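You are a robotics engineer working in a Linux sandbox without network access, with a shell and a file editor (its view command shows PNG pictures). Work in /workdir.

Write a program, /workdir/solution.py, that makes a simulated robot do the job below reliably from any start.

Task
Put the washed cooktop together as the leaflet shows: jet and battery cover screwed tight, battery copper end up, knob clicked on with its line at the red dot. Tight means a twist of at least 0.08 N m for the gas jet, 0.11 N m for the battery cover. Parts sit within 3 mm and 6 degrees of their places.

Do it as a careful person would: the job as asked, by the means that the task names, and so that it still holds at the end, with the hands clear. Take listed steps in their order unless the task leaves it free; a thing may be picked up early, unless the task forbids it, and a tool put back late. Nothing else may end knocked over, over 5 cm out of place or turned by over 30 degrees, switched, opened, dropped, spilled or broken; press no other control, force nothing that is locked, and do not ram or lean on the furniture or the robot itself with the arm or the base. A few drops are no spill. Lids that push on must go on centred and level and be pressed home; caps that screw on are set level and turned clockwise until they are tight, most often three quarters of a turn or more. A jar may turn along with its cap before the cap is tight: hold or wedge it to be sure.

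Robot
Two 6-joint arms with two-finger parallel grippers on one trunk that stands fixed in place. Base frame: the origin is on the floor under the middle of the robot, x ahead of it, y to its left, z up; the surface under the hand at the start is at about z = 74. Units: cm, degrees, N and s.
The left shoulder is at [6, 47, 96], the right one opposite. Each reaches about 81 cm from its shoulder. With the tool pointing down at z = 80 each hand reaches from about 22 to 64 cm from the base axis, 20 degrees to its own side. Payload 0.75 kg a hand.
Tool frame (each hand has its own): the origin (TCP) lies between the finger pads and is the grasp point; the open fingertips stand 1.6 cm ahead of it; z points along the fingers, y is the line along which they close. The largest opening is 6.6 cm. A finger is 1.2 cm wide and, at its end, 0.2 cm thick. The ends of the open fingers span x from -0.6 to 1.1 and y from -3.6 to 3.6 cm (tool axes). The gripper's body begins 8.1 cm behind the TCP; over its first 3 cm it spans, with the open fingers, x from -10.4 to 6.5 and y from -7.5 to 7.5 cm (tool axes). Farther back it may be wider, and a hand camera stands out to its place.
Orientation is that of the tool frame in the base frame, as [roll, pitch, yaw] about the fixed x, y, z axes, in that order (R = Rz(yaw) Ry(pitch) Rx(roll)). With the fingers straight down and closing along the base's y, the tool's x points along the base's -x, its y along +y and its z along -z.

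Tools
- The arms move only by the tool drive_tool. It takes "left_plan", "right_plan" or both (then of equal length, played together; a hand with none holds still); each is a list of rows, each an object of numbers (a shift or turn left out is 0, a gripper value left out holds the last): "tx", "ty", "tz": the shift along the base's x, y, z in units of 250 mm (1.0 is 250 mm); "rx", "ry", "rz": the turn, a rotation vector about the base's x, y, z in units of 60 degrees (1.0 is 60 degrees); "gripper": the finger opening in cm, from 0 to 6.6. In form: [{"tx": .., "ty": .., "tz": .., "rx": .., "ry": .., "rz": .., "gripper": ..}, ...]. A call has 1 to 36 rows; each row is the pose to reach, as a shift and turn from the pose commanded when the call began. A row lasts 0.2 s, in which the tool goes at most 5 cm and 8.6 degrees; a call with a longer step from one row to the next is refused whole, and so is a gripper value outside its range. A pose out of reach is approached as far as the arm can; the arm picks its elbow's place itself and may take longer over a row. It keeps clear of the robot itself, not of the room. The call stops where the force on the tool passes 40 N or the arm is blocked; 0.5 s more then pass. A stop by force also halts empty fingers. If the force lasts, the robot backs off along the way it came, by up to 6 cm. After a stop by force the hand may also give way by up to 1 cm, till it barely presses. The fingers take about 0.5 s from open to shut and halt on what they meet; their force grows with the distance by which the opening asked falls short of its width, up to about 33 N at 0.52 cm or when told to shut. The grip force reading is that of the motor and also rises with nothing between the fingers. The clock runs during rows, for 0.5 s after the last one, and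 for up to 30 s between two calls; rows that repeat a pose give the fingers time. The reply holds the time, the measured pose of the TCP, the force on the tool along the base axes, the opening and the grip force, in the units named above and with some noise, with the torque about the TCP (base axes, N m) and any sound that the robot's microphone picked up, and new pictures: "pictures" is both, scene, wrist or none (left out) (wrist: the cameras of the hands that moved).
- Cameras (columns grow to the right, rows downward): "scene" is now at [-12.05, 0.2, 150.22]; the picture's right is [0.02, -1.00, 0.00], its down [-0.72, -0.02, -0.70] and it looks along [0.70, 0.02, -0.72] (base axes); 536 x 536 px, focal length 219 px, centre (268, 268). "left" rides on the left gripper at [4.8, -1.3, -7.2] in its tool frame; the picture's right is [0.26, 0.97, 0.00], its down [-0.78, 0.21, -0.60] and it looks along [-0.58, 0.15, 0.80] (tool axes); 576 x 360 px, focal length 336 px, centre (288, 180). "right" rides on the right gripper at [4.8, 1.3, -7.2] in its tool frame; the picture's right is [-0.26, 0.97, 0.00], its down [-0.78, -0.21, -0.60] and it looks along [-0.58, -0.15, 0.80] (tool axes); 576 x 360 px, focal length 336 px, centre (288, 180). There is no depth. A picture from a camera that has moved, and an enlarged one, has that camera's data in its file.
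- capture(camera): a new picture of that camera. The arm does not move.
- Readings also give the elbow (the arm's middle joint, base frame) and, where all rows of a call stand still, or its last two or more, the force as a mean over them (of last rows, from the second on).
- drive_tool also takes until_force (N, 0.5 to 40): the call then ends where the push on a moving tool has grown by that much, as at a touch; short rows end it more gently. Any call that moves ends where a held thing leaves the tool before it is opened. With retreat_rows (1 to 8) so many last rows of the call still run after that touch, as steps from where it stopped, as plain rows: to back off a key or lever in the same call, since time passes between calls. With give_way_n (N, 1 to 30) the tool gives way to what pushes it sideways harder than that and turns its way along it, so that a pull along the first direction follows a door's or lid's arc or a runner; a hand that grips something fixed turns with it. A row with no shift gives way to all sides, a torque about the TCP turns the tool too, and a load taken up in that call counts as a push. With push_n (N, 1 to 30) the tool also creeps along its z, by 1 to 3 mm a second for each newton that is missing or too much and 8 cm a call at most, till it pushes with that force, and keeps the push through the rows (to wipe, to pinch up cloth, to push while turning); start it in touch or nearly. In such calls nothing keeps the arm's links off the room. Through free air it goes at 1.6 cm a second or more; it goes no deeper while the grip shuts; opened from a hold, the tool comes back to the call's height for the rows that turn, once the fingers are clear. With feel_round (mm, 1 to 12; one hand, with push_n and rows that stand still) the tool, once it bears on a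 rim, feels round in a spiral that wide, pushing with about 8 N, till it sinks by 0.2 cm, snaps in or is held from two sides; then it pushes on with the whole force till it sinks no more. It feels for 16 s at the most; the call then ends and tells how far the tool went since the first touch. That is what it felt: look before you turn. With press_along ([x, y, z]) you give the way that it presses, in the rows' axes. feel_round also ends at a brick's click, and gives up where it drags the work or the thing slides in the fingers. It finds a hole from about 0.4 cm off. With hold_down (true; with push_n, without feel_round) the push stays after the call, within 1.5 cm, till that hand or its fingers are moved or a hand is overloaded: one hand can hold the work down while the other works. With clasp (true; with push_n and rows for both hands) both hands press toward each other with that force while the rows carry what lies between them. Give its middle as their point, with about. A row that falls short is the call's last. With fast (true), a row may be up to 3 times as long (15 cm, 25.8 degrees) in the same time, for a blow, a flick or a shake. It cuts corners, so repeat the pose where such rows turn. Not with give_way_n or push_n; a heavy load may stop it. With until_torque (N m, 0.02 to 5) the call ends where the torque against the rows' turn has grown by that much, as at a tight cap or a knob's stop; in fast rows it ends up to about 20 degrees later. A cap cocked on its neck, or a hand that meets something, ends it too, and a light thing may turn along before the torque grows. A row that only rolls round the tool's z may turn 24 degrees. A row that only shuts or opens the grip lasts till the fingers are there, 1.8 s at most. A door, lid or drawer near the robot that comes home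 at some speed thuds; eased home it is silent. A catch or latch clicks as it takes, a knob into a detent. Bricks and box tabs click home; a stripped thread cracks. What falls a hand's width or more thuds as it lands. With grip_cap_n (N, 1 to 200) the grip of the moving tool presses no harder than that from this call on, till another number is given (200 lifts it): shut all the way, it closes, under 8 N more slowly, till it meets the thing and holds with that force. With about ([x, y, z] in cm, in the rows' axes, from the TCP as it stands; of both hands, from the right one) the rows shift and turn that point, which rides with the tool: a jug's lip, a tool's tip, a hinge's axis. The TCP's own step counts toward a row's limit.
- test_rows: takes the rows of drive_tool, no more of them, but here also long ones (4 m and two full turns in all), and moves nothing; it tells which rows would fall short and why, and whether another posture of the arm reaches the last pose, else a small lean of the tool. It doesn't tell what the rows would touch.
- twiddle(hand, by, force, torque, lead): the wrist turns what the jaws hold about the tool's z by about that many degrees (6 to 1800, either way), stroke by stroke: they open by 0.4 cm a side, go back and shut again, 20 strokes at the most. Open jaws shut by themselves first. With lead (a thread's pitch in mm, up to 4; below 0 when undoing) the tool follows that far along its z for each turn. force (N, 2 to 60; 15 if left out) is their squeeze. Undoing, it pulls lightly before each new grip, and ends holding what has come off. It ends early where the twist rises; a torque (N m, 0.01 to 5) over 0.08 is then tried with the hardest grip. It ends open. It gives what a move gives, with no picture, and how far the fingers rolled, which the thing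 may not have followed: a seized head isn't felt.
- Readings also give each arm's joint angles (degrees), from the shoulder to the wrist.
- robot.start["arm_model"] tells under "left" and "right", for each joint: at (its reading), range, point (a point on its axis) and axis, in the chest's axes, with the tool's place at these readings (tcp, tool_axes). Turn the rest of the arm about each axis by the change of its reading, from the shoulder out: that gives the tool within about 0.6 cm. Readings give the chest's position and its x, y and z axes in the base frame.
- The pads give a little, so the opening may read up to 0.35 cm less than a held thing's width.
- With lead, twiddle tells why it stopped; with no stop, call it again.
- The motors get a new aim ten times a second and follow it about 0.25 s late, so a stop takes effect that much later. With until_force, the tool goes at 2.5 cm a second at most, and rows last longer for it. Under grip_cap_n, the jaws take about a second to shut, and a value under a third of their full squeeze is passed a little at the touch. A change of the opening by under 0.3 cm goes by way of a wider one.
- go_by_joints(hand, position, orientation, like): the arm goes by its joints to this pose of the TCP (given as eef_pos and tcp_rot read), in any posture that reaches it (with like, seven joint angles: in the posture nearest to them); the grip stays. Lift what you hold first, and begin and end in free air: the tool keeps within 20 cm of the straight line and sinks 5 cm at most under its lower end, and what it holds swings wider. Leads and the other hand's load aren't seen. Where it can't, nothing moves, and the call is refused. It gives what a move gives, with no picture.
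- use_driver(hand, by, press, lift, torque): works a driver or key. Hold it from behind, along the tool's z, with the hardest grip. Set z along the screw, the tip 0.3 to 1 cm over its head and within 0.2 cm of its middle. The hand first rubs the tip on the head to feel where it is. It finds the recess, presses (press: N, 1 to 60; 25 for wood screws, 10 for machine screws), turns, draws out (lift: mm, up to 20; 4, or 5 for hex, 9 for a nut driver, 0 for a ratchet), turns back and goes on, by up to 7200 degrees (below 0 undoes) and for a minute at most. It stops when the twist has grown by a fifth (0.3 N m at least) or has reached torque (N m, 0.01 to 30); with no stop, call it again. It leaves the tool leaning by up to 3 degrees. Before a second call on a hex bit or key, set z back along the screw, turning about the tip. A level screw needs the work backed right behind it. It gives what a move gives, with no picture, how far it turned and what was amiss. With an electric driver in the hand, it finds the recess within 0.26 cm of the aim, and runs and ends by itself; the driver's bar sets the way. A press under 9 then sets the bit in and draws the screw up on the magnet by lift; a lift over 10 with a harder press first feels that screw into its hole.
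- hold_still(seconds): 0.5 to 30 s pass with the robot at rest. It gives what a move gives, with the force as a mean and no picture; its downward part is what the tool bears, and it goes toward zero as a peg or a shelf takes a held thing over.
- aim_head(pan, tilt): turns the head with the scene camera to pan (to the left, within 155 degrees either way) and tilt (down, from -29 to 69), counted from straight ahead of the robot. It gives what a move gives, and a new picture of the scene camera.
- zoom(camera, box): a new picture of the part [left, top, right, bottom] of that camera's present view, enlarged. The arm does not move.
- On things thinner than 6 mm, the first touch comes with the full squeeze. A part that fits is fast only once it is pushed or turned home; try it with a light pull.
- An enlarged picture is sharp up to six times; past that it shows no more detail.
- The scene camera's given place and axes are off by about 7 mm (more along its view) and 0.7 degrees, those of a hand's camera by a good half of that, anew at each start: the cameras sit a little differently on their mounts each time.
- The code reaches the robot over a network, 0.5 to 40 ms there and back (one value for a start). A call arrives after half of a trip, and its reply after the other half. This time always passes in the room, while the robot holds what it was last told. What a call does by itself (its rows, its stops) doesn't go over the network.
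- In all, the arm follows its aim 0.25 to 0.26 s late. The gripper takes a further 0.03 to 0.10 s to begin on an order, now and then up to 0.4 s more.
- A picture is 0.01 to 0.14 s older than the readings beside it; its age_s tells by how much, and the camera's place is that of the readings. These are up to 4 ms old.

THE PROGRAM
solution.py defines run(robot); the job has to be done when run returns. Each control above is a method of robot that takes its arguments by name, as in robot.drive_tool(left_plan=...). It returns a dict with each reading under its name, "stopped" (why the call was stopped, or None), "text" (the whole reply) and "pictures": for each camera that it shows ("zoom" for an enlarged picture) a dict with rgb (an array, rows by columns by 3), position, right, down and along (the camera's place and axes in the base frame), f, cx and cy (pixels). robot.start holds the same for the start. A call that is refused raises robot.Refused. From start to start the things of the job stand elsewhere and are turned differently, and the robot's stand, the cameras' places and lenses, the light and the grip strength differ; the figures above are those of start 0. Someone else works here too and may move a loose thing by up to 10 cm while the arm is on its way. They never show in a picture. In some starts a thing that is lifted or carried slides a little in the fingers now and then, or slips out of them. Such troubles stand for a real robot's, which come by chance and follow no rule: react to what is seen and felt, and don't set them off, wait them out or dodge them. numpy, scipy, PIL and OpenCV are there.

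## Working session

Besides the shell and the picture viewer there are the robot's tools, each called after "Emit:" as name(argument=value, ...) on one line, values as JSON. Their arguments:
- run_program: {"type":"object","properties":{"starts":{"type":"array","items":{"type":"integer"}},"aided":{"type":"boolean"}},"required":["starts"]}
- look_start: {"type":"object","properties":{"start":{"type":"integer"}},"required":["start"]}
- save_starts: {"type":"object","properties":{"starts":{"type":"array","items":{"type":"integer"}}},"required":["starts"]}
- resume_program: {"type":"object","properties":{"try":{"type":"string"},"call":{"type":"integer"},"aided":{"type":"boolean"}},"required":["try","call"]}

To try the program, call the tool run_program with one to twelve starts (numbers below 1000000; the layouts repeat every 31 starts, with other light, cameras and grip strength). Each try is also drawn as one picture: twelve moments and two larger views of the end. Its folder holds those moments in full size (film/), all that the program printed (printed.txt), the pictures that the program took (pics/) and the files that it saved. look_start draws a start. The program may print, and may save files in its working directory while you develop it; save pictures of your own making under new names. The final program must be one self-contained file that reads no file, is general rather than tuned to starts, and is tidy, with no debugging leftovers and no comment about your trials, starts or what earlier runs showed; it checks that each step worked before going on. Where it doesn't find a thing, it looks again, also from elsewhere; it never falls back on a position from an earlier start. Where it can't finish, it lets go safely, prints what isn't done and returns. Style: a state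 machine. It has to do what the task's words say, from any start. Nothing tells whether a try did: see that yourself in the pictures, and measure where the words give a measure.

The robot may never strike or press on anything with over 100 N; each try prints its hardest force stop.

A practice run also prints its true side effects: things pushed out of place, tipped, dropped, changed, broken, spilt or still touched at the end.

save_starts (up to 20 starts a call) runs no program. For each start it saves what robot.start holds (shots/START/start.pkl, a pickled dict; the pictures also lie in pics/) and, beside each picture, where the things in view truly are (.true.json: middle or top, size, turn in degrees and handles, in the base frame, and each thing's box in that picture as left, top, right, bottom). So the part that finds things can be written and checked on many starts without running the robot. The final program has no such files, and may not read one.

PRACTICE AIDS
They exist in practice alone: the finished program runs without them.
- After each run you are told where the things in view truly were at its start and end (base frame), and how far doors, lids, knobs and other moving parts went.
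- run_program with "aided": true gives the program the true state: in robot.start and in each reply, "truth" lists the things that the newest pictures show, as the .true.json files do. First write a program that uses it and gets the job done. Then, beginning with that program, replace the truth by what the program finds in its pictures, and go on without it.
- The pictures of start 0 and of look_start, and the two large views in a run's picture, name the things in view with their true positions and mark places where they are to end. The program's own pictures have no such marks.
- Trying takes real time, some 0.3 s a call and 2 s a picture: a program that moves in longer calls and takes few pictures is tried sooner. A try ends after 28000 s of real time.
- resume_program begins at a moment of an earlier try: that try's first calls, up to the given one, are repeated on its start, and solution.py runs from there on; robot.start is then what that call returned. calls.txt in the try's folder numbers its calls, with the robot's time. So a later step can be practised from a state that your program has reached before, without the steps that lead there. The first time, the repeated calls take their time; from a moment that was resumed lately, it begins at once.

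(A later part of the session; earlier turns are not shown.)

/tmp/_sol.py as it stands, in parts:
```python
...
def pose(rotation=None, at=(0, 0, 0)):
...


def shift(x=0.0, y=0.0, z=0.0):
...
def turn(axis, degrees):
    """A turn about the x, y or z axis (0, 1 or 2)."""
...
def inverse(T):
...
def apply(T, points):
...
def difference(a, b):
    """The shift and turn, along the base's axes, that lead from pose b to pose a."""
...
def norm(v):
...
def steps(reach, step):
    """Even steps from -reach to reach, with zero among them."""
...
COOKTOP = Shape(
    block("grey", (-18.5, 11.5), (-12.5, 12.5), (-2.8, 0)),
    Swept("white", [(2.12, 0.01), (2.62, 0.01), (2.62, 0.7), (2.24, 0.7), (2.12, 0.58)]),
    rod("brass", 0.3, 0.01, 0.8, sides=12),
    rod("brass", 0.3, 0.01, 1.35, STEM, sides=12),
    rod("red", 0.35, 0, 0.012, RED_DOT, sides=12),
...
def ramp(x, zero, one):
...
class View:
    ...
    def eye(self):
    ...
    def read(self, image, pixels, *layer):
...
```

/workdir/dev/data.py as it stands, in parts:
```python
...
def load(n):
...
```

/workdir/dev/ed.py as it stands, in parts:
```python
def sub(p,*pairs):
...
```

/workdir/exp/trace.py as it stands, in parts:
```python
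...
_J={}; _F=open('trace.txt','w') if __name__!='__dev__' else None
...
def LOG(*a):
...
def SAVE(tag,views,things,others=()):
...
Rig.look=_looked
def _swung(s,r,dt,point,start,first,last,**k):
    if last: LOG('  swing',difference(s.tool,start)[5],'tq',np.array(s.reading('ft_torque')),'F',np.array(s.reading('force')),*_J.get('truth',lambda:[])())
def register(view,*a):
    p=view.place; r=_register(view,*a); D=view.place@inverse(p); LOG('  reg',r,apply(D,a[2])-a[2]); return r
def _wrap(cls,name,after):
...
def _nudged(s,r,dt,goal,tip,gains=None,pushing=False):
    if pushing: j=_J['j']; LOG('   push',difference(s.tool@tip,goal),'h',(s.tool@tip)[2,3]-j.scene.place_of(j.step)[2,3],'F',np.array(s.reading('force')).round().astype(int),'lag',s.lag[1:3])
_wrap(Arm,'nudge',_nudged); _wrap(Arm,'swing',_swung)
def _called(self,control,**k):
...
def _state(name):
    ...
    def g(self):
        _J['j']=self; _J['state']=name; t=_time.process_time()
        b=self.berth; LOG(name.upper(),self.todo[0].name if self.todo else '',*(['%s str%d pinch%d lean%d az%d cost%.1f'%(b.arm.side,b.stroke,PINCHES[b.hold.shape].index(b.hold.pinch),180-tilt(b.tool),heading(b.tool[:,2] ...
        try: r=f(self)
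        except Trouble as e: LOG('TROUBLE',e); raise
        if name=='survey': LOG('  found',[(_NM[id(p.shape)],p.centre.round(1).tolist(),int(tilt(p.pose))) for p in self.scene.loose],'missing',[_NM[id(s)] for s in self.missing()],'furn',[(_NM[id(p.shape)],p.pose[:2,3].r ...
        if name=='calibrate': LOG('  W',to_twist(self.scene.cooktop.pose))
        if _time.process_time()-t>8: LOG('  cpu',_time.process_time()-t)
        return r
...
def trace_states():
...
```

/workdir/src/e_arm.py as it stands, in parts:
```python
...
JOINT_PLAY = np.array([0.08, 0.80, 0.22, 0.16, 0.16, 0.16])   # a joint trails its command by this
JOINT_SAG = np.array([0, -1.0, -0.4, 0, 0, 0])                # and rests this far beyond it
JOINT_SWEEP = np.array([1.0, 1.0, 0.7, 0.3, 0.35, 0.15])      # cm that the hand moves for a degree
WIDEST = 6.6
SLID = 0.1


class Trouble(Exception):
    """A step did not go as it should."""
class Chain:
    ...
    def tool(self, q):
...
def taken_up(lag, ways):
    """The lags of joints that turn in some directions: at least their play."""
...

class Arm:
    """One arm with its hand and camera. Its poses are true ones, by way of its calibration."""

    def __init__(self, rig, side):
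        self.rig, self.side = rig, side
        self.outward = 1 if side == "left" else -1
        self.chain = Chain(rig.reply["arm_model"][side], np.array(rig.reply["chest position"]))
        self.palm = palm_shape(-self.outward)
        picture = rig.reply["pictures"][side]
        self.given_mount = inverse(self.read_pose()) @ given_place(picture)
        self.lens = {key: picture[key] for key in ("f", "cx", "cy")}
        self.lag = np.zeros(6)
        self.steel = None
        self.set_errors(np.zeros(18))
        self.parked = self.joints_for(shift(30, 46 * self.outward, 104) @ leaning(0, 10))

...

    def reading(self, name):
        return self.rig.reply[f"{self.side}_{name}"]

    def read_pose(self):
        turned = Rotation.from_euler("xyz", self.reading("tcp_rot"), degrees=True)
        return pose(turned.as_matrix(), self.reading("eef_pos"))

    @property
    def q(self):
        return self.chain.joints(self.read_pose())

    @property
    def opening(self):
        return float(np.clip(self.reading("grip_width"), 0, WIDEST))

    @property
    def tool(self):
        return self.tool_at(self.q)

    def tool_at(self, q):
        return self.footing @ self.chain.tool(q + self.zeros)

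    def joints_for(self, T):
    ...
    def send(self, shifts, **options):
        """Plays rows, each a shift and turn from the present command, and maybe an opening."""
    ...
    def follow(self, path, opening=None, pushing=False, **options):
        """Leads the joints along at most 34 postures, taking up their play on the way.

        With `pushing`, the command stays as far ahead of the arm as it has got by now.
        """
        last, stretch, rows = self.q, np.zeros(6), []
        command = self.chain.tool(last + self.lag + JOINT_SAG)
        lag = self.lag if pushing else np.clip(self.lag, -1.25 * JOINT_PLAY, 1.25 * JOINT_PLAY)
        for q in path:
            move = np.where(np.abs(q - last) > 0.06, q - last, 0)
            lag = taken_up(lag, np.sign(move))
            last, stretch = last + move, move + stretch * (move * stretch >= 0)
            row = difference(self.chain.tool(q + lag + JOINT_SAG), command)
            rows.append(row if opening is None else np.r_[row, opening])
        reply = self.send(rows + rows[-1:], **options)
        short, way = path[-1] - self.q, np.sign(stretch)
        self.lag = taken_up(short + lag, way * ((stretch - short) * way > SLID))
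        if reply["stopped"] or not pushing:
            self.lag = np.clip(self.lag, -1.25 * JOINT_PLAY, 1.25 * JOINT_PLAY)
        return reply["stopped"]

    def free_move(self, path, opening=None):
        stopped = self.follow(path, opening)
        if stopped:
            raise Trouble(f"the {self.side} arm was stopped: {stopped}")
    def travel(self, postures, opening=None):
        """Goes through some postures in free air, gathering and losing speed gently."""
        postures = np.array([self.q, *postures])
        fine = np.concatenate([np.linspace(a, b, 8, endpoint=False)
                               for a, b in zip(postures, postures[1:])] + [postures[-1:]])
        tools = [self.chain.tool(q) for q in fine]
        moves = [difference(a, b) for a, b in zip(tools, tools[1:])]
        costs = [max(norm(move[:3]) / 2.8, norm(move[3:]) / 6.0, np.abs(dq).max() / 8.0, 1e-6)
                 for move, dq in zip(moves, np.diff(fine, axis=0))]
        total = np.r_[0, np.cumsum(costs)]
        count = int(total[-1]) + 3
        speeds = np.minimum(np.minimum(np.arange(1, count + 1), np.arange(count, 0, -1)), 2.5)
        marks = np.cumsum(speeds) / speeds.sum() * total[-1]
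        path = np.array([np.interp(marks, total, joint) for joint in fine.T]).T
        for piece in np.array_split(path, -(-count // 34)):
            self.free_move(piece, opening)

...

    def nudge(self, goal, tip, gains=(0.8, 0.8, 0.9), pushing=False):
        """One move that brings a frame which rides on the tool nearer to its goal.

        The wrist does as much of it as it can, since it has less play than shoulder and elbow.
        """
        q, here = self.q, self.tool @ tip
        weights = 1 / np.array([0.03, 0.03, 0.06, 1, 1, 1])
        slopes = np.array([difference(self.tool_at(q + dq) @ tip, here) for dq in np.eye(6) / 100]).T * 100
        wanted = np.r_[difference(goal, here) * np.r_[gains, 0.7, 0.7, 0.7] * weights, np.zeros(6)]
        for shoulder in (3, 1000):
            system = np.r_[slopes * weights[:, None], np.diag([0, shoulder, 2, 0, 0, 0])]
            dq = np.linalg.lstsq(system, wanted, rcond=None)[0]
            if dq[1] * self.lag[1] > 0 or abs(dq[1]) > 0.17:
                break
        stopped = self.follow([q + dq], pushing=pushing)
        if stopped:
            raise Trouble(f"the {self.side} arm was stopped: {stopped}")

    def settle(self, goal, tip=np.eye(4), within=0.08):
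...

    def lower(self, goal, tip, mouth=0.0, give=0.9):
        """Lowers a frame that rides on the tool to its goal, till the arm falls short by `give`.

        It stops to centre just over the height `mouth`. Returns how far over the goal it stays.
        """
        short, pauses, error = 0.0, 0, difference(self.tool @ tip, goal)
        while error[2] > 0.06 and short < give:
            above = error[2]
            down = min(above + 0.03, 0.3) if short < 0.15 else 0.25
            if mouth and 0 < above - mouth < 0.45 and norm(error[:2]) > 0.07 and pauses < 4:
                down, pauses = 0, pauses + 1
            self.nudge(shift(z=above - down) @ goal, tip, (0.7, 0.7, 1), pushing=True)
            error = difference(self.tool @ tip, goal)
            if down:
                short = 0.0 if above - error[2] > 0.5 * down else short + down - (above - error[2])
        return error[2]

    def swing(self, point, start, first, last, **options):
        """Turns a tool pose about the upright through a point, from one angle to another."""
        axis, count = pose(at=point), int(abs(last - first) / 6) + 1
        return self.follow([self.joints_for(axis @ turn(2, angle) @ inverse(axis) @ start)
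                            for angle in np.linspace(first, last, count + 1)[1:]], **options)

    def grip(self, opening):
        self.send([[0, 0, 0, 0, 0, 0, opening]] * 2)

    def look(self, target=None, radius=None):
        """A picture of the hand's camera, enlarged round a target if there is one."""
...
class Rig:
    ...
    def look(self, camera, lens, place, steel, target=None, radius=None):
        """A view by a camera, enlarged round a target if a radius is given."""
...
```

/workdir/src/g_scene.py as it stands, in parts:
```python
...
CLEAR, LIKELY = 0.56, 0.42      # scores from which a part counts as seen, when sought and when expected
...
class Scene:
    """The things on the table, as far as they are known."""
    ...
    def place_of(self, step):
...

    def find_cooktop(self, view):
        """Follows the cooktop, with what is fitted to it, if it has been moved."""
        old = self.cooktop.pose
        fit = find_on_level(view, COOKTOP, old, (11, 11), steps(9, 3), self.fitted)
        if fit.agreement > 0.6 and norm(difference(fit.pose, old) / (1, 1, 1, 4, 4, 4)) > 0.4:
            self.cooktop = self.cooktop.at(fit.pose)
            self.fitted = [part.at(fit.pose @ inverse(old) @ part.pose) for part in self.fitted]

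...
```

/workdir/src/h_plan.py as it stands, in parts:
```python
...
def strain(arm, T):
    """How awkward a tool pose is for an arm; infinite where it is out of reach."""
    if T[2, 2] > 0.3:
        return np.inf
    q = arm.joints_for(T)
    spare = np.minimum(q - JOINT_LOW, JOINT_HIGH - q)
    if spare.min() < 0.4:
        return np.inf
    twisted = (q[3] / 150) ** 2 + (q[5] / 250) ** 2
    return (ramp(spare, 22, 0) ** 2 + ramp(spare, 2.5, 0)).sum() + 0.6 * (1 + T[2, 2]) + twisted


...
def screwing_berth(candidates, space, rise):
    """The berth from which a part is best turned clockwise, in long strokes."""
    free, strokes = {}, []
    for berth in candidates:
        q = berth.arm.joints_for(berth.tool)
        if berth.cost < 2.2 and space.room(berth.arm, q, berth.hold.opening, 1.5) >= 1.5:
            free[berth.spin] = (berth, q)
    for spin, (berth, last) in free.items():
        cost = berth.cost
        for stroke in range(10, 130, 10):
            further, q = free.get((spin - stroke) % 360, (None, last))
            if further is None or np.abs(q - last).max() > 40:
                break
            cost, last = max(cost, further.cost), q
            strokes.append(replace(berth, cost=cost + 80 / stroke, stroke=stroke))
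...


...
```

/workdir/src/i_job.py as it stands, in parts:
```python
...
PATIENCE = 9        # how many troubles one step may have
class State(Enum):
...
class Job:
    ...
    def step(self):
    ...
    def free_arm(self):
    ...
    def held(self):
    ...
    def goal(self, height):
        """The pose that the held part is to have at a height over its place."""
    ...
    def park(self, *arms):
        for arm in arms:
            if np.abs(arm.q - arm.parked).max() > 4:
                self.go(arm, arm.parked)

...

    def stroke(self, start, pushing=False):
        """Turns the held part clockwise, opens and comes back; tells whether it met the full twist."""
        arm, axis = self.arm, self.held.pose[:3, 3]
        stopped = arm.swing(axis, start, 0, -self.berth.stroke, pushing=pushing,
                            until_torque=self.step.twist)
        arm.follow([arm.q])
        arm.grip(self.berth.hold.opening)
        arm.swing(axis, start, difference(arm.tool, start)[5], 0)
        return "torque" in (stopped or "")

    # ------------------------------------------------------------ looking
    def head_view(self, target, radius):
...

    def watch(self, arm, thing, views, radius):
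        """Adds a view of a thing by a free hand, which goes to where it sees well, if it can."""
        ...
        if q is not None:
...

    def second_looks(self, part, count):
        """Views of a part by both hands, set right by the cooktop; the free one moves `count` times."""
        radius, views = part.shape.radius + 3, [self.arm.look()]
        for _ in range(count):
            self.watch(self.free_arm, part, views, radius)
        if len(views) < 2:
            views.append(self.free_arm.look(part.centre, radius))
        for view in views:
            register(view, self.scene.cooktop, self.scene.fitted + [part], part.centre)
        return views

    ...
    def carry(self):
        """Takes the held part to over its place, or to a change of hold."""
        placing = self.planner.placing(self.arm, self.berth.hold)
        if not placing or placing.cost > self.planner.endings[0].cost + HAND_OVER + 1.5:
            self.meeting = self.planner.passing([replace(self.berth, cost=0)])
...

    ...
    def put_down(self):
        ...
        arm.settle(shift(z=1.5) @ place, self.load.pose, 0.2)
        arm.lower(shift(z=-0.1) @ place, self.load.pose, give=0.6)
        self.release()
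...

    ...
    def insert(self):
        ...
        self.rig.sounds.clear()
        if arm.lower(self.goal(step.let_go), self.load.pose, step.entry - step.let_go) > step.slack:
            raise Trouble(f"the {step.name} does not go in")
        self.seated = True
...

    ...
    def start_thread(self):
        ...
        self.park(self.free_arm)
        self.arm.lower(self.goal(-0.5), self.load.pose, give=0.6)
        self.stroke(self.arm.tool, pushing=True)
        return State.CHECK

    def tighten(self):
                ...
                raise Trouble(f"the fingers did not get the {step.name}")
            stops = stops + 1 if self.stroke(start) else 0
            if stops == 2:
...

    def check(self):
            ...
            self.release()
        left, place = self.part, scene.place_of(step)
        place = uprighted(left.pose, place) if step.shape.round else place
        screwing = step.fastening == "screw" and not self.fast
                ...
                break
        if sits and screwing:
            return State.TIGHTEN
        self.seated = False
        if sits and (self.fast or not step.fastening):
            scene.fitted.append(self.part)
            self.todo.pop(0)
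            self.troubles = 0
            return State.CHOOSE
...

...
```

```bash
cd /workdir && cat > /tmp/e.py <<'E'
exec(open('/workdir/dev/ed.py').read())
sub('src/e_arm.py',
("WIDEST = 6.6\nSLID = 0.1\n","WIDEST = 6.6\n"),
("        self.lag = np.zeros(6)\n","        self.aim = self.q       # the posture that the arm would settle in if it had no play\n"),
('''        last, stretch, rows = self.q, np.zeros(6), []
        command = self.chain.tool(last + self.lag + JOINT_SAG)
        lag = self.lag if pushing else np.clip(self.lag, -1.25 * JOINT_PLAY, 1.25 * JOINT_PLAY)
''','''        last, stretch, rows = self.q, np.zeros(6), []
        command = self.chain.tool(self.aim + JOINT_SAG)
        lag = self.aim - last if pushing else unloaded(self.aim - last)
'''),
('''        self.lag = taken_up(short + lag, way * ((stretch - short) * way > SLID))
        if reply["stopped"] or not pushing:
            self.lag = np.clip(self.lag, -1.25 * JOINT_PLAY, 1.25 * JOINT_PLAY)
        return reply["stopped"]

    def free_move(self, path, opening=None):
        stopped = self.follow(path, opening)
''','''        lag = taken_up(short + lag, way * ((stretch - short) * way > 0.1))
        self.aim = self.q + (-JOINT_SAG if reply["stopped"] else lag if pushing else unloaded(lag))
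        return reply["stopped"]

    def move(self, path, opening=None, pushing=False):
        stopped = self.follow(path, opening, pushing)
'''),
("self.free_move(","self.move("),
('''class Arm:
''','''def unloaded(lag):
    return np.clip(lag, -1.25 * JOINT_PLAY, 1.25 * JOINT_PLAY)


class Arm:
'''),
('''    def nudge(self, goal, tip, gains=(0.8, 0.8, 0.9), pushing=False):
        """One move that brings a frame which rides on the tool nearer to its goal.

        The wrist does as much of it as it can, since it has less play than shoulder and elbow.
        """
        q, here = self.q, self.tool @ tip
        weights = 1 / np.array([0.03, 0.03, 0.06, 1, 1, 1])
        slopes = np.array([difference(self.tool_at(q + dq) @ tip, here) for dq in np.eye(6) / 100]).T * 100
        wanted = np.r_[difference(goal, here) * np.r_[gains, 0.7, 0.7, 0.7] * weights, np.zeros(6)]
        for shoulder in (3, 1000):
            system = np.r_[slopes * weights[:, None], np.diag([0, shoulder, 2, 0, 0, 0])]
            dq = np.linalg.lstsq(system, wanted, rcond=None)[0]
            if dq[1] * self.lag[1] > 0 or abs(dq[1]) > 0.17:
                break
        stopped = self.follow([q + dq], pushing=pushing)
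        if stopped:
            raise Trouble(f"the {self.side} arm was stopped: {stopped}")
''','''    def steering(self, tip, shoulder=True):
        """The matrix from a small move of a frame that rides on the tool to the joints' moves.

        The wrist does as much as it can, since it has less play than shoulder and elbow.
        """
        q, here = self.q, self.tool @ tip
        weights = np.diag(1 / np.array([0.03, 0.03, 0.06, 1, 1, 1]))
        slopes = [100 * difference(self.tool_at(q + dq) @ tip, here) for dq in np.eye(6) / 100]
        sparing = np.diag([0, 3 if shoulder else 1000, 2, 0, 0, 0])
        return np.linalg.pinv(np.r_[weights @ np.transpose(slopes), sparing])[:, :6] @ weights

    def nudge(self, goal, tip, gains=(0.8, 0.8, 0.9), pushing=False):
        """One move that brings a frame which rides on the tool nearer to its goal."""
        wanted = difference(goal, self.tool @ tip) * np.r_[gains, 0.7, 0.7, 0.7]
        dq = self.steering(tip) @ wanted
        if dq[1] * (self.aim - self.q)[1] < 0 and abs(dq[1]) < 0.17:
            dq = self.steering(tip, shoulder=False) @ wanted
        self.move([self.q + dq], pushing=pushing)

    def circle(self, tip, radius):
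        """Takes a frame that rides on the tool round a small level circle, keeping the push."""
        steering = self.steering(tip, shoulder=False)[:, :2]
        ring = [turn(2, angle)[:2, 0] * radius for angle in range(0, 390, 30)] + [np.zeros(2)]
        self.move([self.q + steering @ point for point in ring], pushing=True)
'''),
('''    def lower(self, goal, tip, mouth=0.0, give=0.9):
        """Lowers a frame that rides on the tool to its goal, till the arm falls short by `give`.

        It stops to centre just over the height `mouth`. Returns how far over the goal it stays.
        """
        short, pauses, error = 0.0, 0, difference(self.tool @ tip, goal)
        while error[2] > 0.06 and short < give:
            above = error[2]
            down = min(above + 0.03, 0.3) if short < 0.15 else 0.25
            if mouth and 0 < above - mouth < 0.45 and norm(error[:2]) > 0.07 and pauses < 4:
                down, pauses = 0, pauses + 1
            self.nudge(shift(z=above - down) @ goal, tip, (0.7, 0.7, 1), pushing=True)
            error = difference(self.tool @ tip, goal)
            if down:
                short = 0.0 if above - error[2] > 0.5 * down else short + down - (above - error[2])
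        return error[2]

    def swing(self, point, start, first, last, **options):
        """Turns a tool pose about the upright through a point, from one angle to another."""
        axis, count = pose(at=point), int(abs(last - first) / 6) + 1
        return self.follow([self.joints_for(axis @ turn(2, angle) @ inverse(axis) @ start)
                            for angle in np.linspace(first, last, count + 1)[1:]], **options)

    def grip(self, opening):
        self.send([[0, 0, 0, 0, 0, 0, opening]] * 2)
''','''    def lower(self, goal, tip, mouth=0.0, slack=np.inf):
        """Lowers a frame that rides on the tool to its goal, or till it bears on something.

        It stops to centre just over the height `mouth`, and feels for the way in if it is held
        up more than `slack` too high. Returns how far over the goal it stays.
        """
        short, pauses, radii = 0.0, 0, [0.15, 0.25, 0.35]
        error = difference(self.tool @ tip, goal)
        while error[2] > 0.06:
            above, down = error[2], 0.0
            if short > 0.55:
                if above < slack or not radii:
                    break
                self.circle(tip, radii.pop(0))
            else:
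                if mouth and 0 < above - mouth < 0.45 and norm(error[:2]) > 0.07 and pauses < 4:
                    pauses += 1
                else:
                    down = min(above + 0.03, 0.3) if short < 0.15 else 0.2
                self.nudge(shift(z=above - down) @ goal, tip, (0.7, 0.7, 1), pushing=True)
            error = difference(self.tool @ tip, goal)
            sunk = above - error[2]
            short = 0.0 if sunk > 0.15 else max(short + down - sunk, 0)
        return error[2]

    def swing(self, point, angle, **options):
        """Turns the tool about the upright through a point; tells why it was stopped, if it was."""
        axis, start = pose(at=point), self.tool
        return self.follow([self.joints_for(axis @ turn(2, part) @ inverse(axis) @ start)
                            for part in np.linspace(0, angle, int(abs(angle) / 5) + 2)[1:]], **options)

    def grip(self, opening):
        for _ in range(3):
            stopped = self.send([[0, 0, 0, 0, 0, 0, opening]] * 2)["stopped"]
            if stopped:
                self.aim = self.q - JOINT_SAG
            elif self.opening > opening - 0.3:
                return
        raise Trouble(f"the {self.side} hand's fingers are held up")
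'''))
sub('src/h_plan.py',
('''    return (ramp(spare, 22, 0) ** 2 + ramp(spare, 2.5, 0)).sum() + 0.6 * (1 + T[2, 2]) + twisted
''','''    stretched = 0.8 * ramp(q[2], 90, 35) ** 2
    cramped = (ramp(spare, 22, 0) ** 2 + ramp(spare, 2.5, 0)).sum()
    return cramped + stretched + twisted + 0.6 * (1 + T[2, 2])
'''),("berth.cost < 2.2 and","berth.cost < 2.8 and"))
sub('src/g_scene.py',
("(1, 1, 1, 4, 4, 4)) > 0.4:","(1, 1, 1, 4, 4, 4)) > 0.15:"),
("def find_cooktop(self, view):","def find_cooktop(self, view, others=()):"),
("steps(9, 3), self.fitted)","steps(9, 3), [*self.fitted, *others])"))
sub('src/i_job.py',
('''    def stroke(self, start, pushing=False):
        """Turns the held part clockwise, opens and comes back; tells whether it met the full twist."""
        arm, axis = self.arm, self.held.pose[:3, 3]
        stopped = arm.swing(axis, start, 0, -self.berth.stroke, pushing=pushing,
                            until_torque=self.step.twist)
        arm.follow([arm.q])
        arm.grip(self.berth.hold.opening)
        arm.swing(axis, start, difference(arm.tool, start)[5], 0)
        return "torque" in (stopped or "")
''','''    def stroke(self, pushing=False):
        """Turns the held part clockwise, opens and comes back; tells whether it met the full twist."""
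        arm, start, axis = self.arm, self.arm.tool, self.held.pose[:3, 3]
        stopped = arm.swing(axis, -self.berth.stroke, pushing=pushing, until_torque=self.step.twist)
        arm.follow([arm.q])
        arm.grip(self.berth.hold.opening)
        arm.swing(axis, difference(start, arm.tool)[5])
        return "torque" in (stopped or "")
'''),
('''        radius, views = part.shape.radius + 3, [self.arm.look()]
        for _ in range(count):
            self.watch(self.free_arm, part, views, radius)
        if len(views) < 2:
            views.append(self.free_arm.look(part.centre, radius))
        for view in views:
''','''        radius, views, arm = part.shape.radius + 3, [self.arm.look()], self.free_arm
        for _ in range(count or int(arm.is_parked)):
            self.watch(arm, part, views, radius)
        if len(views) < 2:
            views.append(arm.look(part.centre, radius))
        for view in views:
'''),
("if np.abs(arm.q - arm.parked).max() > 4:","if not arm.is_parked:"),
('''    def watch(self''','''    def follow_cooktop(self, *others):
        self.scene.find_cooktop(self.head_view(self.scene.cooktop.centre, 26), others)

    def watch(self'''),
("arm.lower(shift(z=-0.1) @ place, self.load.pose, give=0.6)","arm.lower(shift(z=-0.1) @ place, self.load.pose)"),
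('''        if arm.lower(self.goal(step.let_go), self.load.pose, step.entry - step.let_go) > step.slack:
''','''        mouth = step.entry - step.let_go
        if arm.lower(self.goal(step.let_go), self.load.pose, mouth, step.slack) > step.slack:
'''),
('''        self.arm.lower(self.goal(-0.5), self.load.pose, give=0.6)
        self.stroke(self.arm.tool, pushing=True)
''','''        self.arm.lower(self.goal(-0.5), self.load.pose)
        self.stroke(pushing=True)
'''),
("if self.stroke(start) else","if self.stroke() else"),
('''        """Takes the held part to over its place, or to a change of hold."""
''','''        """Takes the held part to over its place, or to a change of hold."""
        self.follow_cooktop(self.held)
'''),
('''        left, place = self.part, scene.place_of(step)
''','''        self.follow_cooktop(self.part)
        left, place = self.part, scene.place_of(step)
'''),
('''        if sits and screwing:
            return State.TIGHTEN
        self.seated = False
''','''        if sits and screwing:
            return State.TIGHTEN
        if step.fastening == "screw" and not sits and score > LIKELY and aside < 0.45 and above < step.let_go + 0.2:
            self.fast, self.troubles = False, self.troubles + 1
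            return State.TIGHTEN if self.troubles < PATIENCE else State.FINISH
        self.seated = False
'''))
sub('src/e_arm.py',('''    def tool_at(self, q):''','''    @property
    def is_parked(self):
        return np.abs(self.q - self.parked).max() < 4

    def tool_at(self, q):'''))
sub('exp/trace.py',("s.lag[1:3]","(s.aim-s.q)[1:3]"),
('''def _swung(s,r,dt,point,start,first,last,**k):
    if last: LOG('  swing',difference(s.tool,start)[5],'tq',np.array(s.reading('ft_torque')),'F',np.array(s.reading('force')),*_J.get('truth',lambda:[])())
''','''_sw=Arm.swing
def _swing(s,point,angle,**k):
    T=s.tool; r=_sw(s,point,angle,**k)
    if angle<0: LOG('  swing',difference(s.tool,T)[5],'off',apply(s.tool@inverse(T),point)-point,'tq',np.array(s.reading('ft_torque')),'F',np.array(s.reading('force')),*_J.get('truth',lambda:[])())
    return r
Arm.swing=_swing
_fc=Scene.find_cooktop
def _find_cooktop(s,view,*a):
    old=s.cooktop.pose; _fc(s,view,*a)
    if s.cooktop.pose is not old: LOG('  COOKTOP moved',difference(s.cooktop.pose,old),SAVE('cooktop',[view],[s.cooktop],s.fitted))
Scene.find_cooktop=_find_cooktop
'''),("; _wrap(Arm,'swing',_swung)","; _wrap(Arm,'circle',lambda s,r,dt,tip,rad:LOG('   circle',rad,'h',(s.tool@tip)[2,3]-_J['j'].scene.place_of(_J['j'].step)[2,3]))"),
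("'%s str%d pinch%d lean%d az%d cost%.1f'%(b.arm.side,","'q2=%d %s str%d pinch%d lean%d az%d cost%.1f'%(b.arm.joints_for(b.tool)[2],b.arm.side,"))
E
python3 /tmp/e.py && cat > exp/full.py <<'E'
_J['dump']=1
trace_states()
E
./build.sh exp/trace.py exp/full.py; cat /tmp/p1.py; grep -n "\.lag\|free_move" src/*.py
```

```text
2160 solution.py
exec(open('/workdir/dev/layout.py').read())
import os
rig=Rig(Fake(0))
def desc(b): 
    return '%s l%d az%d'%(b.arm.side[0],180-tilt(b.tool),heading(b.tool[:,2]))
V=len(sys.argv)<5
order=sys.argv[1]; S=[s for s in STEPS if s.shape is SUPPORT]; S=[[s for s in S if s.name[-1]==str(int(k)+1)][0] for k in order[:5]]
ST=STEPS[:6]+S+STEPS[11:]
for n in map(int,sys.argv[2:]):
    sc=true_scene(n); out=[]; t0=time.time()
    for st in ST[int(os.environ.get("FROM",0)):]:
        parts=[p for p in sc.loose if p.shape is st.shape]
        if not parts: continue
        p=parts[0]
        if len(order)==5 or st.shape is SUPPORT:
          t=time.time(); pl=Planner(rig,sc,st)
          R=[(pl.fetching(p),p) for p in parts]; (c,pick),p=min(R,key=lambda r:r[0][0]); o='%s %.1f'%(st.name.split()[-1],c)
          if pick:
            o+=' %s h%d'%(desc(pick),PINCHES[st.shape].index(pick.hold.pinch)); b=pick
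            pp=pl.placing(b.arm,b.hold)
            if pp and pp.cost+pick.cost<c+.01: o+='>%s s%d'%(desc(pp),pp.stroke)
            else:
                m=pl.passing([pick])
                if m and m.cost<c+.01: b=m.taking; o+=' HO h%d>%s'%(PINCHES[st.shape].index(b.hold.pinch),desc(pl.placing(b.arm,b.hold)))
                else: o+=' PUT'
          if V or c>4.5 or 'HO' in o: out.append(o+' (%d %.0fs)'%(len(pl.endings),time.time()-t))
        sc.loose.remove(p); sc.fitted.append(p.at(sc.place_of(st)))
    print(order,n,sc.cooktop.pose[:2,3],round(time.time()-t0),' | '.join(out),flush=True)
```

```bash
cd /workdir && (timeout 500 python3 /tmp/p1.py 01423 4 > /tmp/a.txt 2>&1 &  timeout 500 python3 /tmp/p1.py 01423 1 > /tmp/b.txt 2>&1; wait; cat /tmp/a.txt /tmp/b.txt | tr '|' '\n'); cp /tmp/p1.py dev/p1.py
```

```text
01423 4 [45.55 -1.46] 42 jet 1.7 r l36 az6 h0>r l36 az101 s100 (30 2s) 
 guard 0.4 l l14 az-89 h0>l l14 az-68 s0 (70 5s) 
 cup 0.6 l l24 az-92 h0>l l24 az-49 s0 (36 2s) 
 ring 0.6 l l35 az166 h0>l l35 az-79 s0 (44 2s) 
 crown 0.5 l l24 az3 h0>l l24 az-49 s0 (44 3s) 
 cap 0.4 r l8 az15 h0>r l24 az51 s0 (48 2s) 
 1 1.7 r l35 az-88 h2>r l35 az0 s0 (89 2s) 
 2 1.5 r l41 az-88 h1>r l41 az72 s0 (190 3s) 
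 5 0.7 r l11 az92 h1>r l11 az108 s0 (189 3s) 
 3 3.2 r l24 az-88 h2 HO h0>l l48 az-35 (128 5s) 
 4 0.3 r l6 az92 h1>r l6 az36 s0 (128 1s) 
 battery 0.2 r l18 az-11 h0>r l18 az61 s0 (54 6s) 
 knob 0.1 r l6 az8 h0>r l6 az1 s0 (161 2s) 
 cover 0.9 l l11 az-53 h0>l l11 az1 s120 (40 4s)
01423 1 [54.85 -0.96] 63 jet 3.5 r l36 az-149 h0>r l36 az71 s60 (13 1s) 
 guard 0.9 l l14 az-63 h0>l l14 az-58 s0 (68 4s) 
 cup 0.9 l l42 az-141 h0>l l42 az-49 s0 (24 1s) 
 ring 1.2 l l41 az-93 h0>l l41 az-29 s0 (32 2s) 
 crown 0.9 l l41 az167 h0>l l41 az-29 s0 (33 2s) 
 cap 1.8 r l3 az104 h0>r l30 az41 s0 (37 1s) 
 1 5.2 r l54 az-90 h3>r l54 az0 s0 (11 25s) 
 2 3.7 r l54 az-90 h3>r l54 az72 s0 (24 8s) 
 5 4.9 r l30 az90 h1 HO h3>l l54 az-71 (19 5s) 
 3 3.4 r l41 az-90 h2 HO h0>l l36 az-35 (100 4s) 
 4 0.5 r l24 az90 h1>r l24 az36 s0 (79 1s) 
 battery 0.5 r l24 az-29 h0>r l24 az61 s0 (56 4s) 
 knob 4.0 r l48 az16 h1>r l48 az1 s0 (199 2s) 
 cover 1.0 l l11 az32 h0>l l11 az11 s120 (45 3s)
```

Emit:
run_program(starts=[0,1,4,7], aided=true)

```text
start 0: the program ran to its end; ended at 1595 s after 849 calls; force stops 0; side effects: none; picture: runs/022_start0/film.png
truly, at the start (base frame, cm): single-burner cooktop middle [43.1, -1.6, 78.3], turned -91.0 degrees; drip guard middle [45.6, 34.5, 75.2], turned -90.0 degrees; burner cup middle [30.0, 16.5, 76.3], turned 104.0 degrees; flame ring middle [40.2, 21.4, 75.1], turned 156.0 degrees; burner crown middle [27.9, 26.6, 75.9], turned -22.0 degrees; burner cap middle [47.6, -25.3, 75.4], turned -48.0 degrees; pan support finger middle [29.1, -25.1, 78.6], turned -90.0 degrees; pan support finger middle [35.1, -25.2, 78.6], turned -90.0 degrees; pan support finger middle [41.1, -25.2, 78.6], turned -90.0 degrees; pan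 support finger middle [29.1, -38.1, 78.6], turned -90.0 degrees; pan support finger middle [35.1, -38.1, 78.6], turned -90.0 degrees; igniter battery middle [39.6, -44.3, 76.9], turned -166.0 degrees; gas jet middle [45.4, -43.9, 75.4], turned 144.0 degrees; battery cover middle [48.9, 48.2, 75.3], turned -178.0 degrees; gas knob middle [48.3, -33.1, 75.8], turned -31.0 degrees; cream parts tray middle [39.6, -32.0, 75.7], turned -90.0 degrees
truly, at the end (base frame, cm): single-burner cooktop middle [43.1, -1.6, 78.3], turned -91.0 degrees; drip guard middle [45.6, -1.7, 81.6], turned -76.0 degrees; burner cup middle [45.6, -1.6, 82.7], turned 165.0 degrees; flame ring middle [45.6, -1.4, 84.7], turned -164.0 degrees; burner cap middle [45.6, -1.7, 87.0], turned 102.0 degrees; pan support finger middle [47.9, 5.0, 84.9], turned 71.0 degrees; pan support finger middle [47.7, -8.3, 84.9], turned -73.0 degrees; pan support finger middle [52.6, -1.7, 84.9], turned -1.0 degrees; pan support finger middle [40.0, 2.6, 84.9], turned 143.0 degrees; pan support finger middle [39.9, -5.7, 84.9], turned -145.0 degrees; battery cover middle [31.4, 5.8, 82.2], turned -165.0 degrees; gas knob middle [31.5, -8.2, 82.2], turned -93.0 degrees; cream parts tray middle [39.5, -32.1, 75.7], turned -90.0 degrees; cream parts tray middle [39.6, 29.0, 74.8], turned -90.0 degrees
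hand_over: the pan support 3 is not where it was

start 1: the program ran to its end; ended at 1282 s after 643 calls; force stops 6, the hardest at 55 N; side effects: none; picture: runs/022_start1/film.png
truly, at the start (base frame, cm): single-burner cooktop middle [52.3, -1.0, 78.3], turned -89.0 degrees; drip guard middle [58.6, 37.3, 75.2], turned -84.0 degrees; burner cup middle [41.0, 25.2, 76.3], turned 179.0 degrees; flame ring middle [50.0, 21.5, 75.1], turned -123.0 degrees; burner crown middle [36.4, 37.8, 75.9], turned 87.0 degrees; burner cap middle [51.8, -17.8, 75.4], turned 104.0 degrees; pan support finger middle [39.1, -25.1, 78.6], turned -90.0 degrees; pan support finger middle [45.1, -25.1, 78.6], turned -90.0 degrees; pan support finger middle [51.1, -25.1, 78.6], turned -90.0 degrees; pan support finger middle [39.1, -38.1, 78.6], turned -90.0 degrees; pan support finger middle [45.1, -38.1, 78.6], turned -90.0 degrees; gas jet middle [45.6, -51.8, 75.0], turned 171.0 degrees; battery cover middle [42.7, 44.2, 75.7], turned 33.0 degrees; gas knob middle [78.0, -34.4, 75.4], turned -44.0 degrees; cream parts tray middle [49.6, -32.0, 75.7], turned -90.0 degrees
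truly, at the end (base frame, cm): single-burner cooktop middle [52.2, -0.9, 78.3], turned -89.0 degrees; drip guard middle [54.7, -0.8, 81.6], turned 177.0 degrees; burner cup middle [54.8, -0.9, 82.7], turned 68.0 degrees; flame ring middle [54.8, -0.8, 84.7], turned -73.0 degrees; burner cap middle [54.8, -0.8, 87.0], turned -133.0 degrees; pan support finger middle [39.2, -25.1, 78.6], turned -90.0 degrees; pan support finger middle [45.1, -25.1, 78.6], turned -90.0 degrees; pan support finger middle [61.7, -0.7, 84.9], turned 1.0 degrees; pan support finger middle [39.1, -38.1, 78.6], turned -90.0 degrees; pan support finger middle [45.1, -38.1, 78.6], turned -90.0 degrees; igniter battery middle [50.6, -45.1, 76.9], turned 1.0 degrees; battery cover middle [42.8, 44.2, 75.7], turned 33.0 degrees; gas knob middle [78.0, -34.4, 75.4], turned -44.0 degrees; cream parts tray middle [49.6, -32.0, 75.7], turned -90.0 degrees; cream parts tray middle [49.5, 31.1, 74.8], turned -96.0 degrees
pick: the left arm was stopped: stopped in row 2 (left hand): the force on the tool passed its limit at 46 N (the readings are from after the stop); the commanded pose is now the measured one
align: the burner crown is not to be seen in the hand
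pick: the right arm was stopped: stopped in row 2 (right hand): the force on the tool passed its limit at 44 N (the readings are from after the stop); the commanded pose is now the measured one
pick: the pan support 2 is not where it was
pick: the right arm was stopped: stopped in row 2 (right hand): the force on the tool passed its limit at 42 N (the readings are from after the stop); the commanded pose is now the measured one
pick: the right arm was stopped: stopped in row 2 (right hand): the force on the tool passed its limit at 43 N (the readings are from after the stop); the commanded pose is now the measured one
pick: the pan support 2 is not where it was
pick: the right arm was stopped: stopped in row 2 (right hand): the force on the tool passed its limit at 55 N (the readings are from after the stop); the commanded pose is now the measured one
pick: the pan support 2 is not where it was
pick: the pan support 2 is not where it was
pick: the right arm was stopped: stopped in row 2 (right hand): the force on the tool passed its limit at 44 N (the readings are from after the stop); the commanded pose is now the measured one
Not done: pan support 2, pan support 5, pan support 3, pan support 4, battery, knob, battery cover

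start 4: the program ran to its end; ended at 1597 s after 863 calls; force stops 1, the hardest at 49 N; side effects: none; picture: runs/022_start4/film.png
truly, at the start (base frame, cm): single-burner cooktop middle [43.0, -1.5, 78.3], turned -89.0 degrees; drip guard middle [50.6, 34.5, 75.2], turned -90.0 degrees; burner cup middle [33.0, 20.2, 76.3], turned 28.0 degrees; flame ring middle [37.1, 40.1, 75.1], turned 176.0 degrees; burner crown middle [42.9, 20.5, 75.9], turned -87.0 degrees; burner cap middle [53.8, -45.0, 75.4], turned 129.0 degrees; pan support finger middle [33.4, -25.8, 78.6], turned -88.0 degrees; pan support finger middle [39.4, -25.6, 78.6], turned -88.0 degrees; pan support finger middle [45.4, -25.3, 78.6], turned -88.0 degrees; pan support finger middle [34.0, -38.8, 78.6], turned -88.0 degrees; pan support finger middle [40.0, -38.6, 78.6], turned -88.0 degrees; igniter battery middle [46.1, -37.3, 76.9], turned -51.0 degrees; gas jet middle [71.0, -37.9, 75.0], turned 167.0 degrees; battery cover middle [39.3, 47.9, 75.3], turned 137.0 degrees; gas knob middle [51.7, -31.8, 75.8], turned -82.0 degrees; cream parts tray middle [44.6, 29.0, 74.8], turned -90.0 degrees
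truly, at the end (base frame, cm): single-burner cooktop middle [42.9, -1.5, 78.3], turned -89.0 degrees; drip guard middle [45.4, -1.5, 81.6], turned -79.0 degrees; burner cup middle [45.4, -1.5, 82.7], turned -33.0 degrees; flame ring middle [45.4, -1.5, 84.7], turned -64.0 degrees; burner crown middle [45.4, -1.5, 85.3], turned -156.0 degrees; burner cap middle [45.4, -1.5, 87.0], turned 108.0 degrees; pan support finger middle [52.5, -1.3, 84.9], turned 1.0 degrees; pan support finger middle [47.8, -8.0, 84.9], turned -71.0 degrees; pan support finger middle [39.9, -5.6, 84.9], turned -143.0 degrees; pan support finger middle [47.5, 5.2, 84.9], turned 73.0 degrees; pan support finger middle [39.8, 2.6, 84.9], turned 145.0 degrees; battery cover middle [31.0, 5.5, 82.2], turned 134.0 degrees; gas knob middle [31.6, -8.5, 82.2], turned -89.0 degrees; cream parts tray middle [44.1, -32.3, 75.7], turned -87.0 degrees; cream parts tray middle [44.6, 29.0, 74.8], turned -90.0 degrees
pick: the left arm was stopped: stopped in row 2 (left hand): the force on the tool passed its limit at 49 N (the readings are from after the stop); the commanded pose is now the measured one
choose: the burner crown is not where it was
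hand_over: the pan support 3 is not where it was
hand_over: the pan support 3 is not where it was

start 7: the program ran to its end; ended at 1734 s after 970 calls; force stops 0; side effects: none; picture: runs/022_start7/film.png
truly, at the start (base frame, cm): single-burner cooktop middle [50.1, -1.2, 78.3], turned -90.0 degrees; drip guard middle [55.6, 34.5, 75.2], turned -90.0 degrees; burner cup middle [49.4, 21.9, 76.3], turned -120.0 degrees; flame ring middle [58.2, 21.6, 75.1], turned 14.0 degrees; burner crown middle [43.8, 34.3, 75.9], turned 44.0 degrees; burner cap middle [69.6, -45.6, 74.9], turned 40.0 degrees; pan support finger middle [39.1, -25.1, 78.6], turned -90.0 degrees; pan support finger middle [45.1, -25.1, 78.6], turned -90.0 degrees; pan support finger middle [51.1, -25.1, 78.6], turned -90.0 degrees; pan support finger middle [39.1, -38.1, 78.6], turned -90.0 degrees; pan support finger middle [45.1, -38.1, 78.6], turned -90.0 degrees; igniter battery middle [50.8, -37.2, 76.9], turned -147.0 degrees; gas jet middle [56.1, -45.0, 75.4], turned 41.0 degrees; battery cover middle [35.6, 26.1, 75.7], turned -20.0 degrees; gas knob middle [56.6, -32.5, 75.8], turned 109.0 degrees; cream parts tray middle [49.6, -32.0, 75.7], turned -90.0 degrees
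truly, at the end (base frame, cm): single-burner cooktop middle [50.0, -1.3, 78.3], turned -90.0 degrees; drip guard middle [52.6, -1.3, 81.6], turned 154.0 degrees; flame ring middle [52.6, -1.2, 84.7], turned -17.0 degrees; burner cap middle [52.6, -1.3, 87.0], turned 90.0 degrees; pan support finger middle [47.0, 2.9, 84.9], turned 144.0 degrees; pan support finger middle [46.9, -5.3, 84.9], turned -144.0 degrees; pan support finger middle [54.7, 5.3, 84.9], turned 72.0 degrees; pan support finger middle [54.7, -7.9, 84.9], turned -72.0 degrees; battery cover middle [38.3, 6.0, 82.2], turned 16.0 degrees; gas knob middle [38.5, -8.0, 82.2], turned -92.0 degrees; cream parts tray middle [49.3, -32.2, 75.7], turned -90.0 degrees; cream parts tray middle [49.6, 29.0, 74.8], turned -90.0 degrees
align: the burner cup is not to be seen in the hand
carry: the robot refused: row 25 steps farther than a row can; nothing moved
insert: the burner cap does not go in
```

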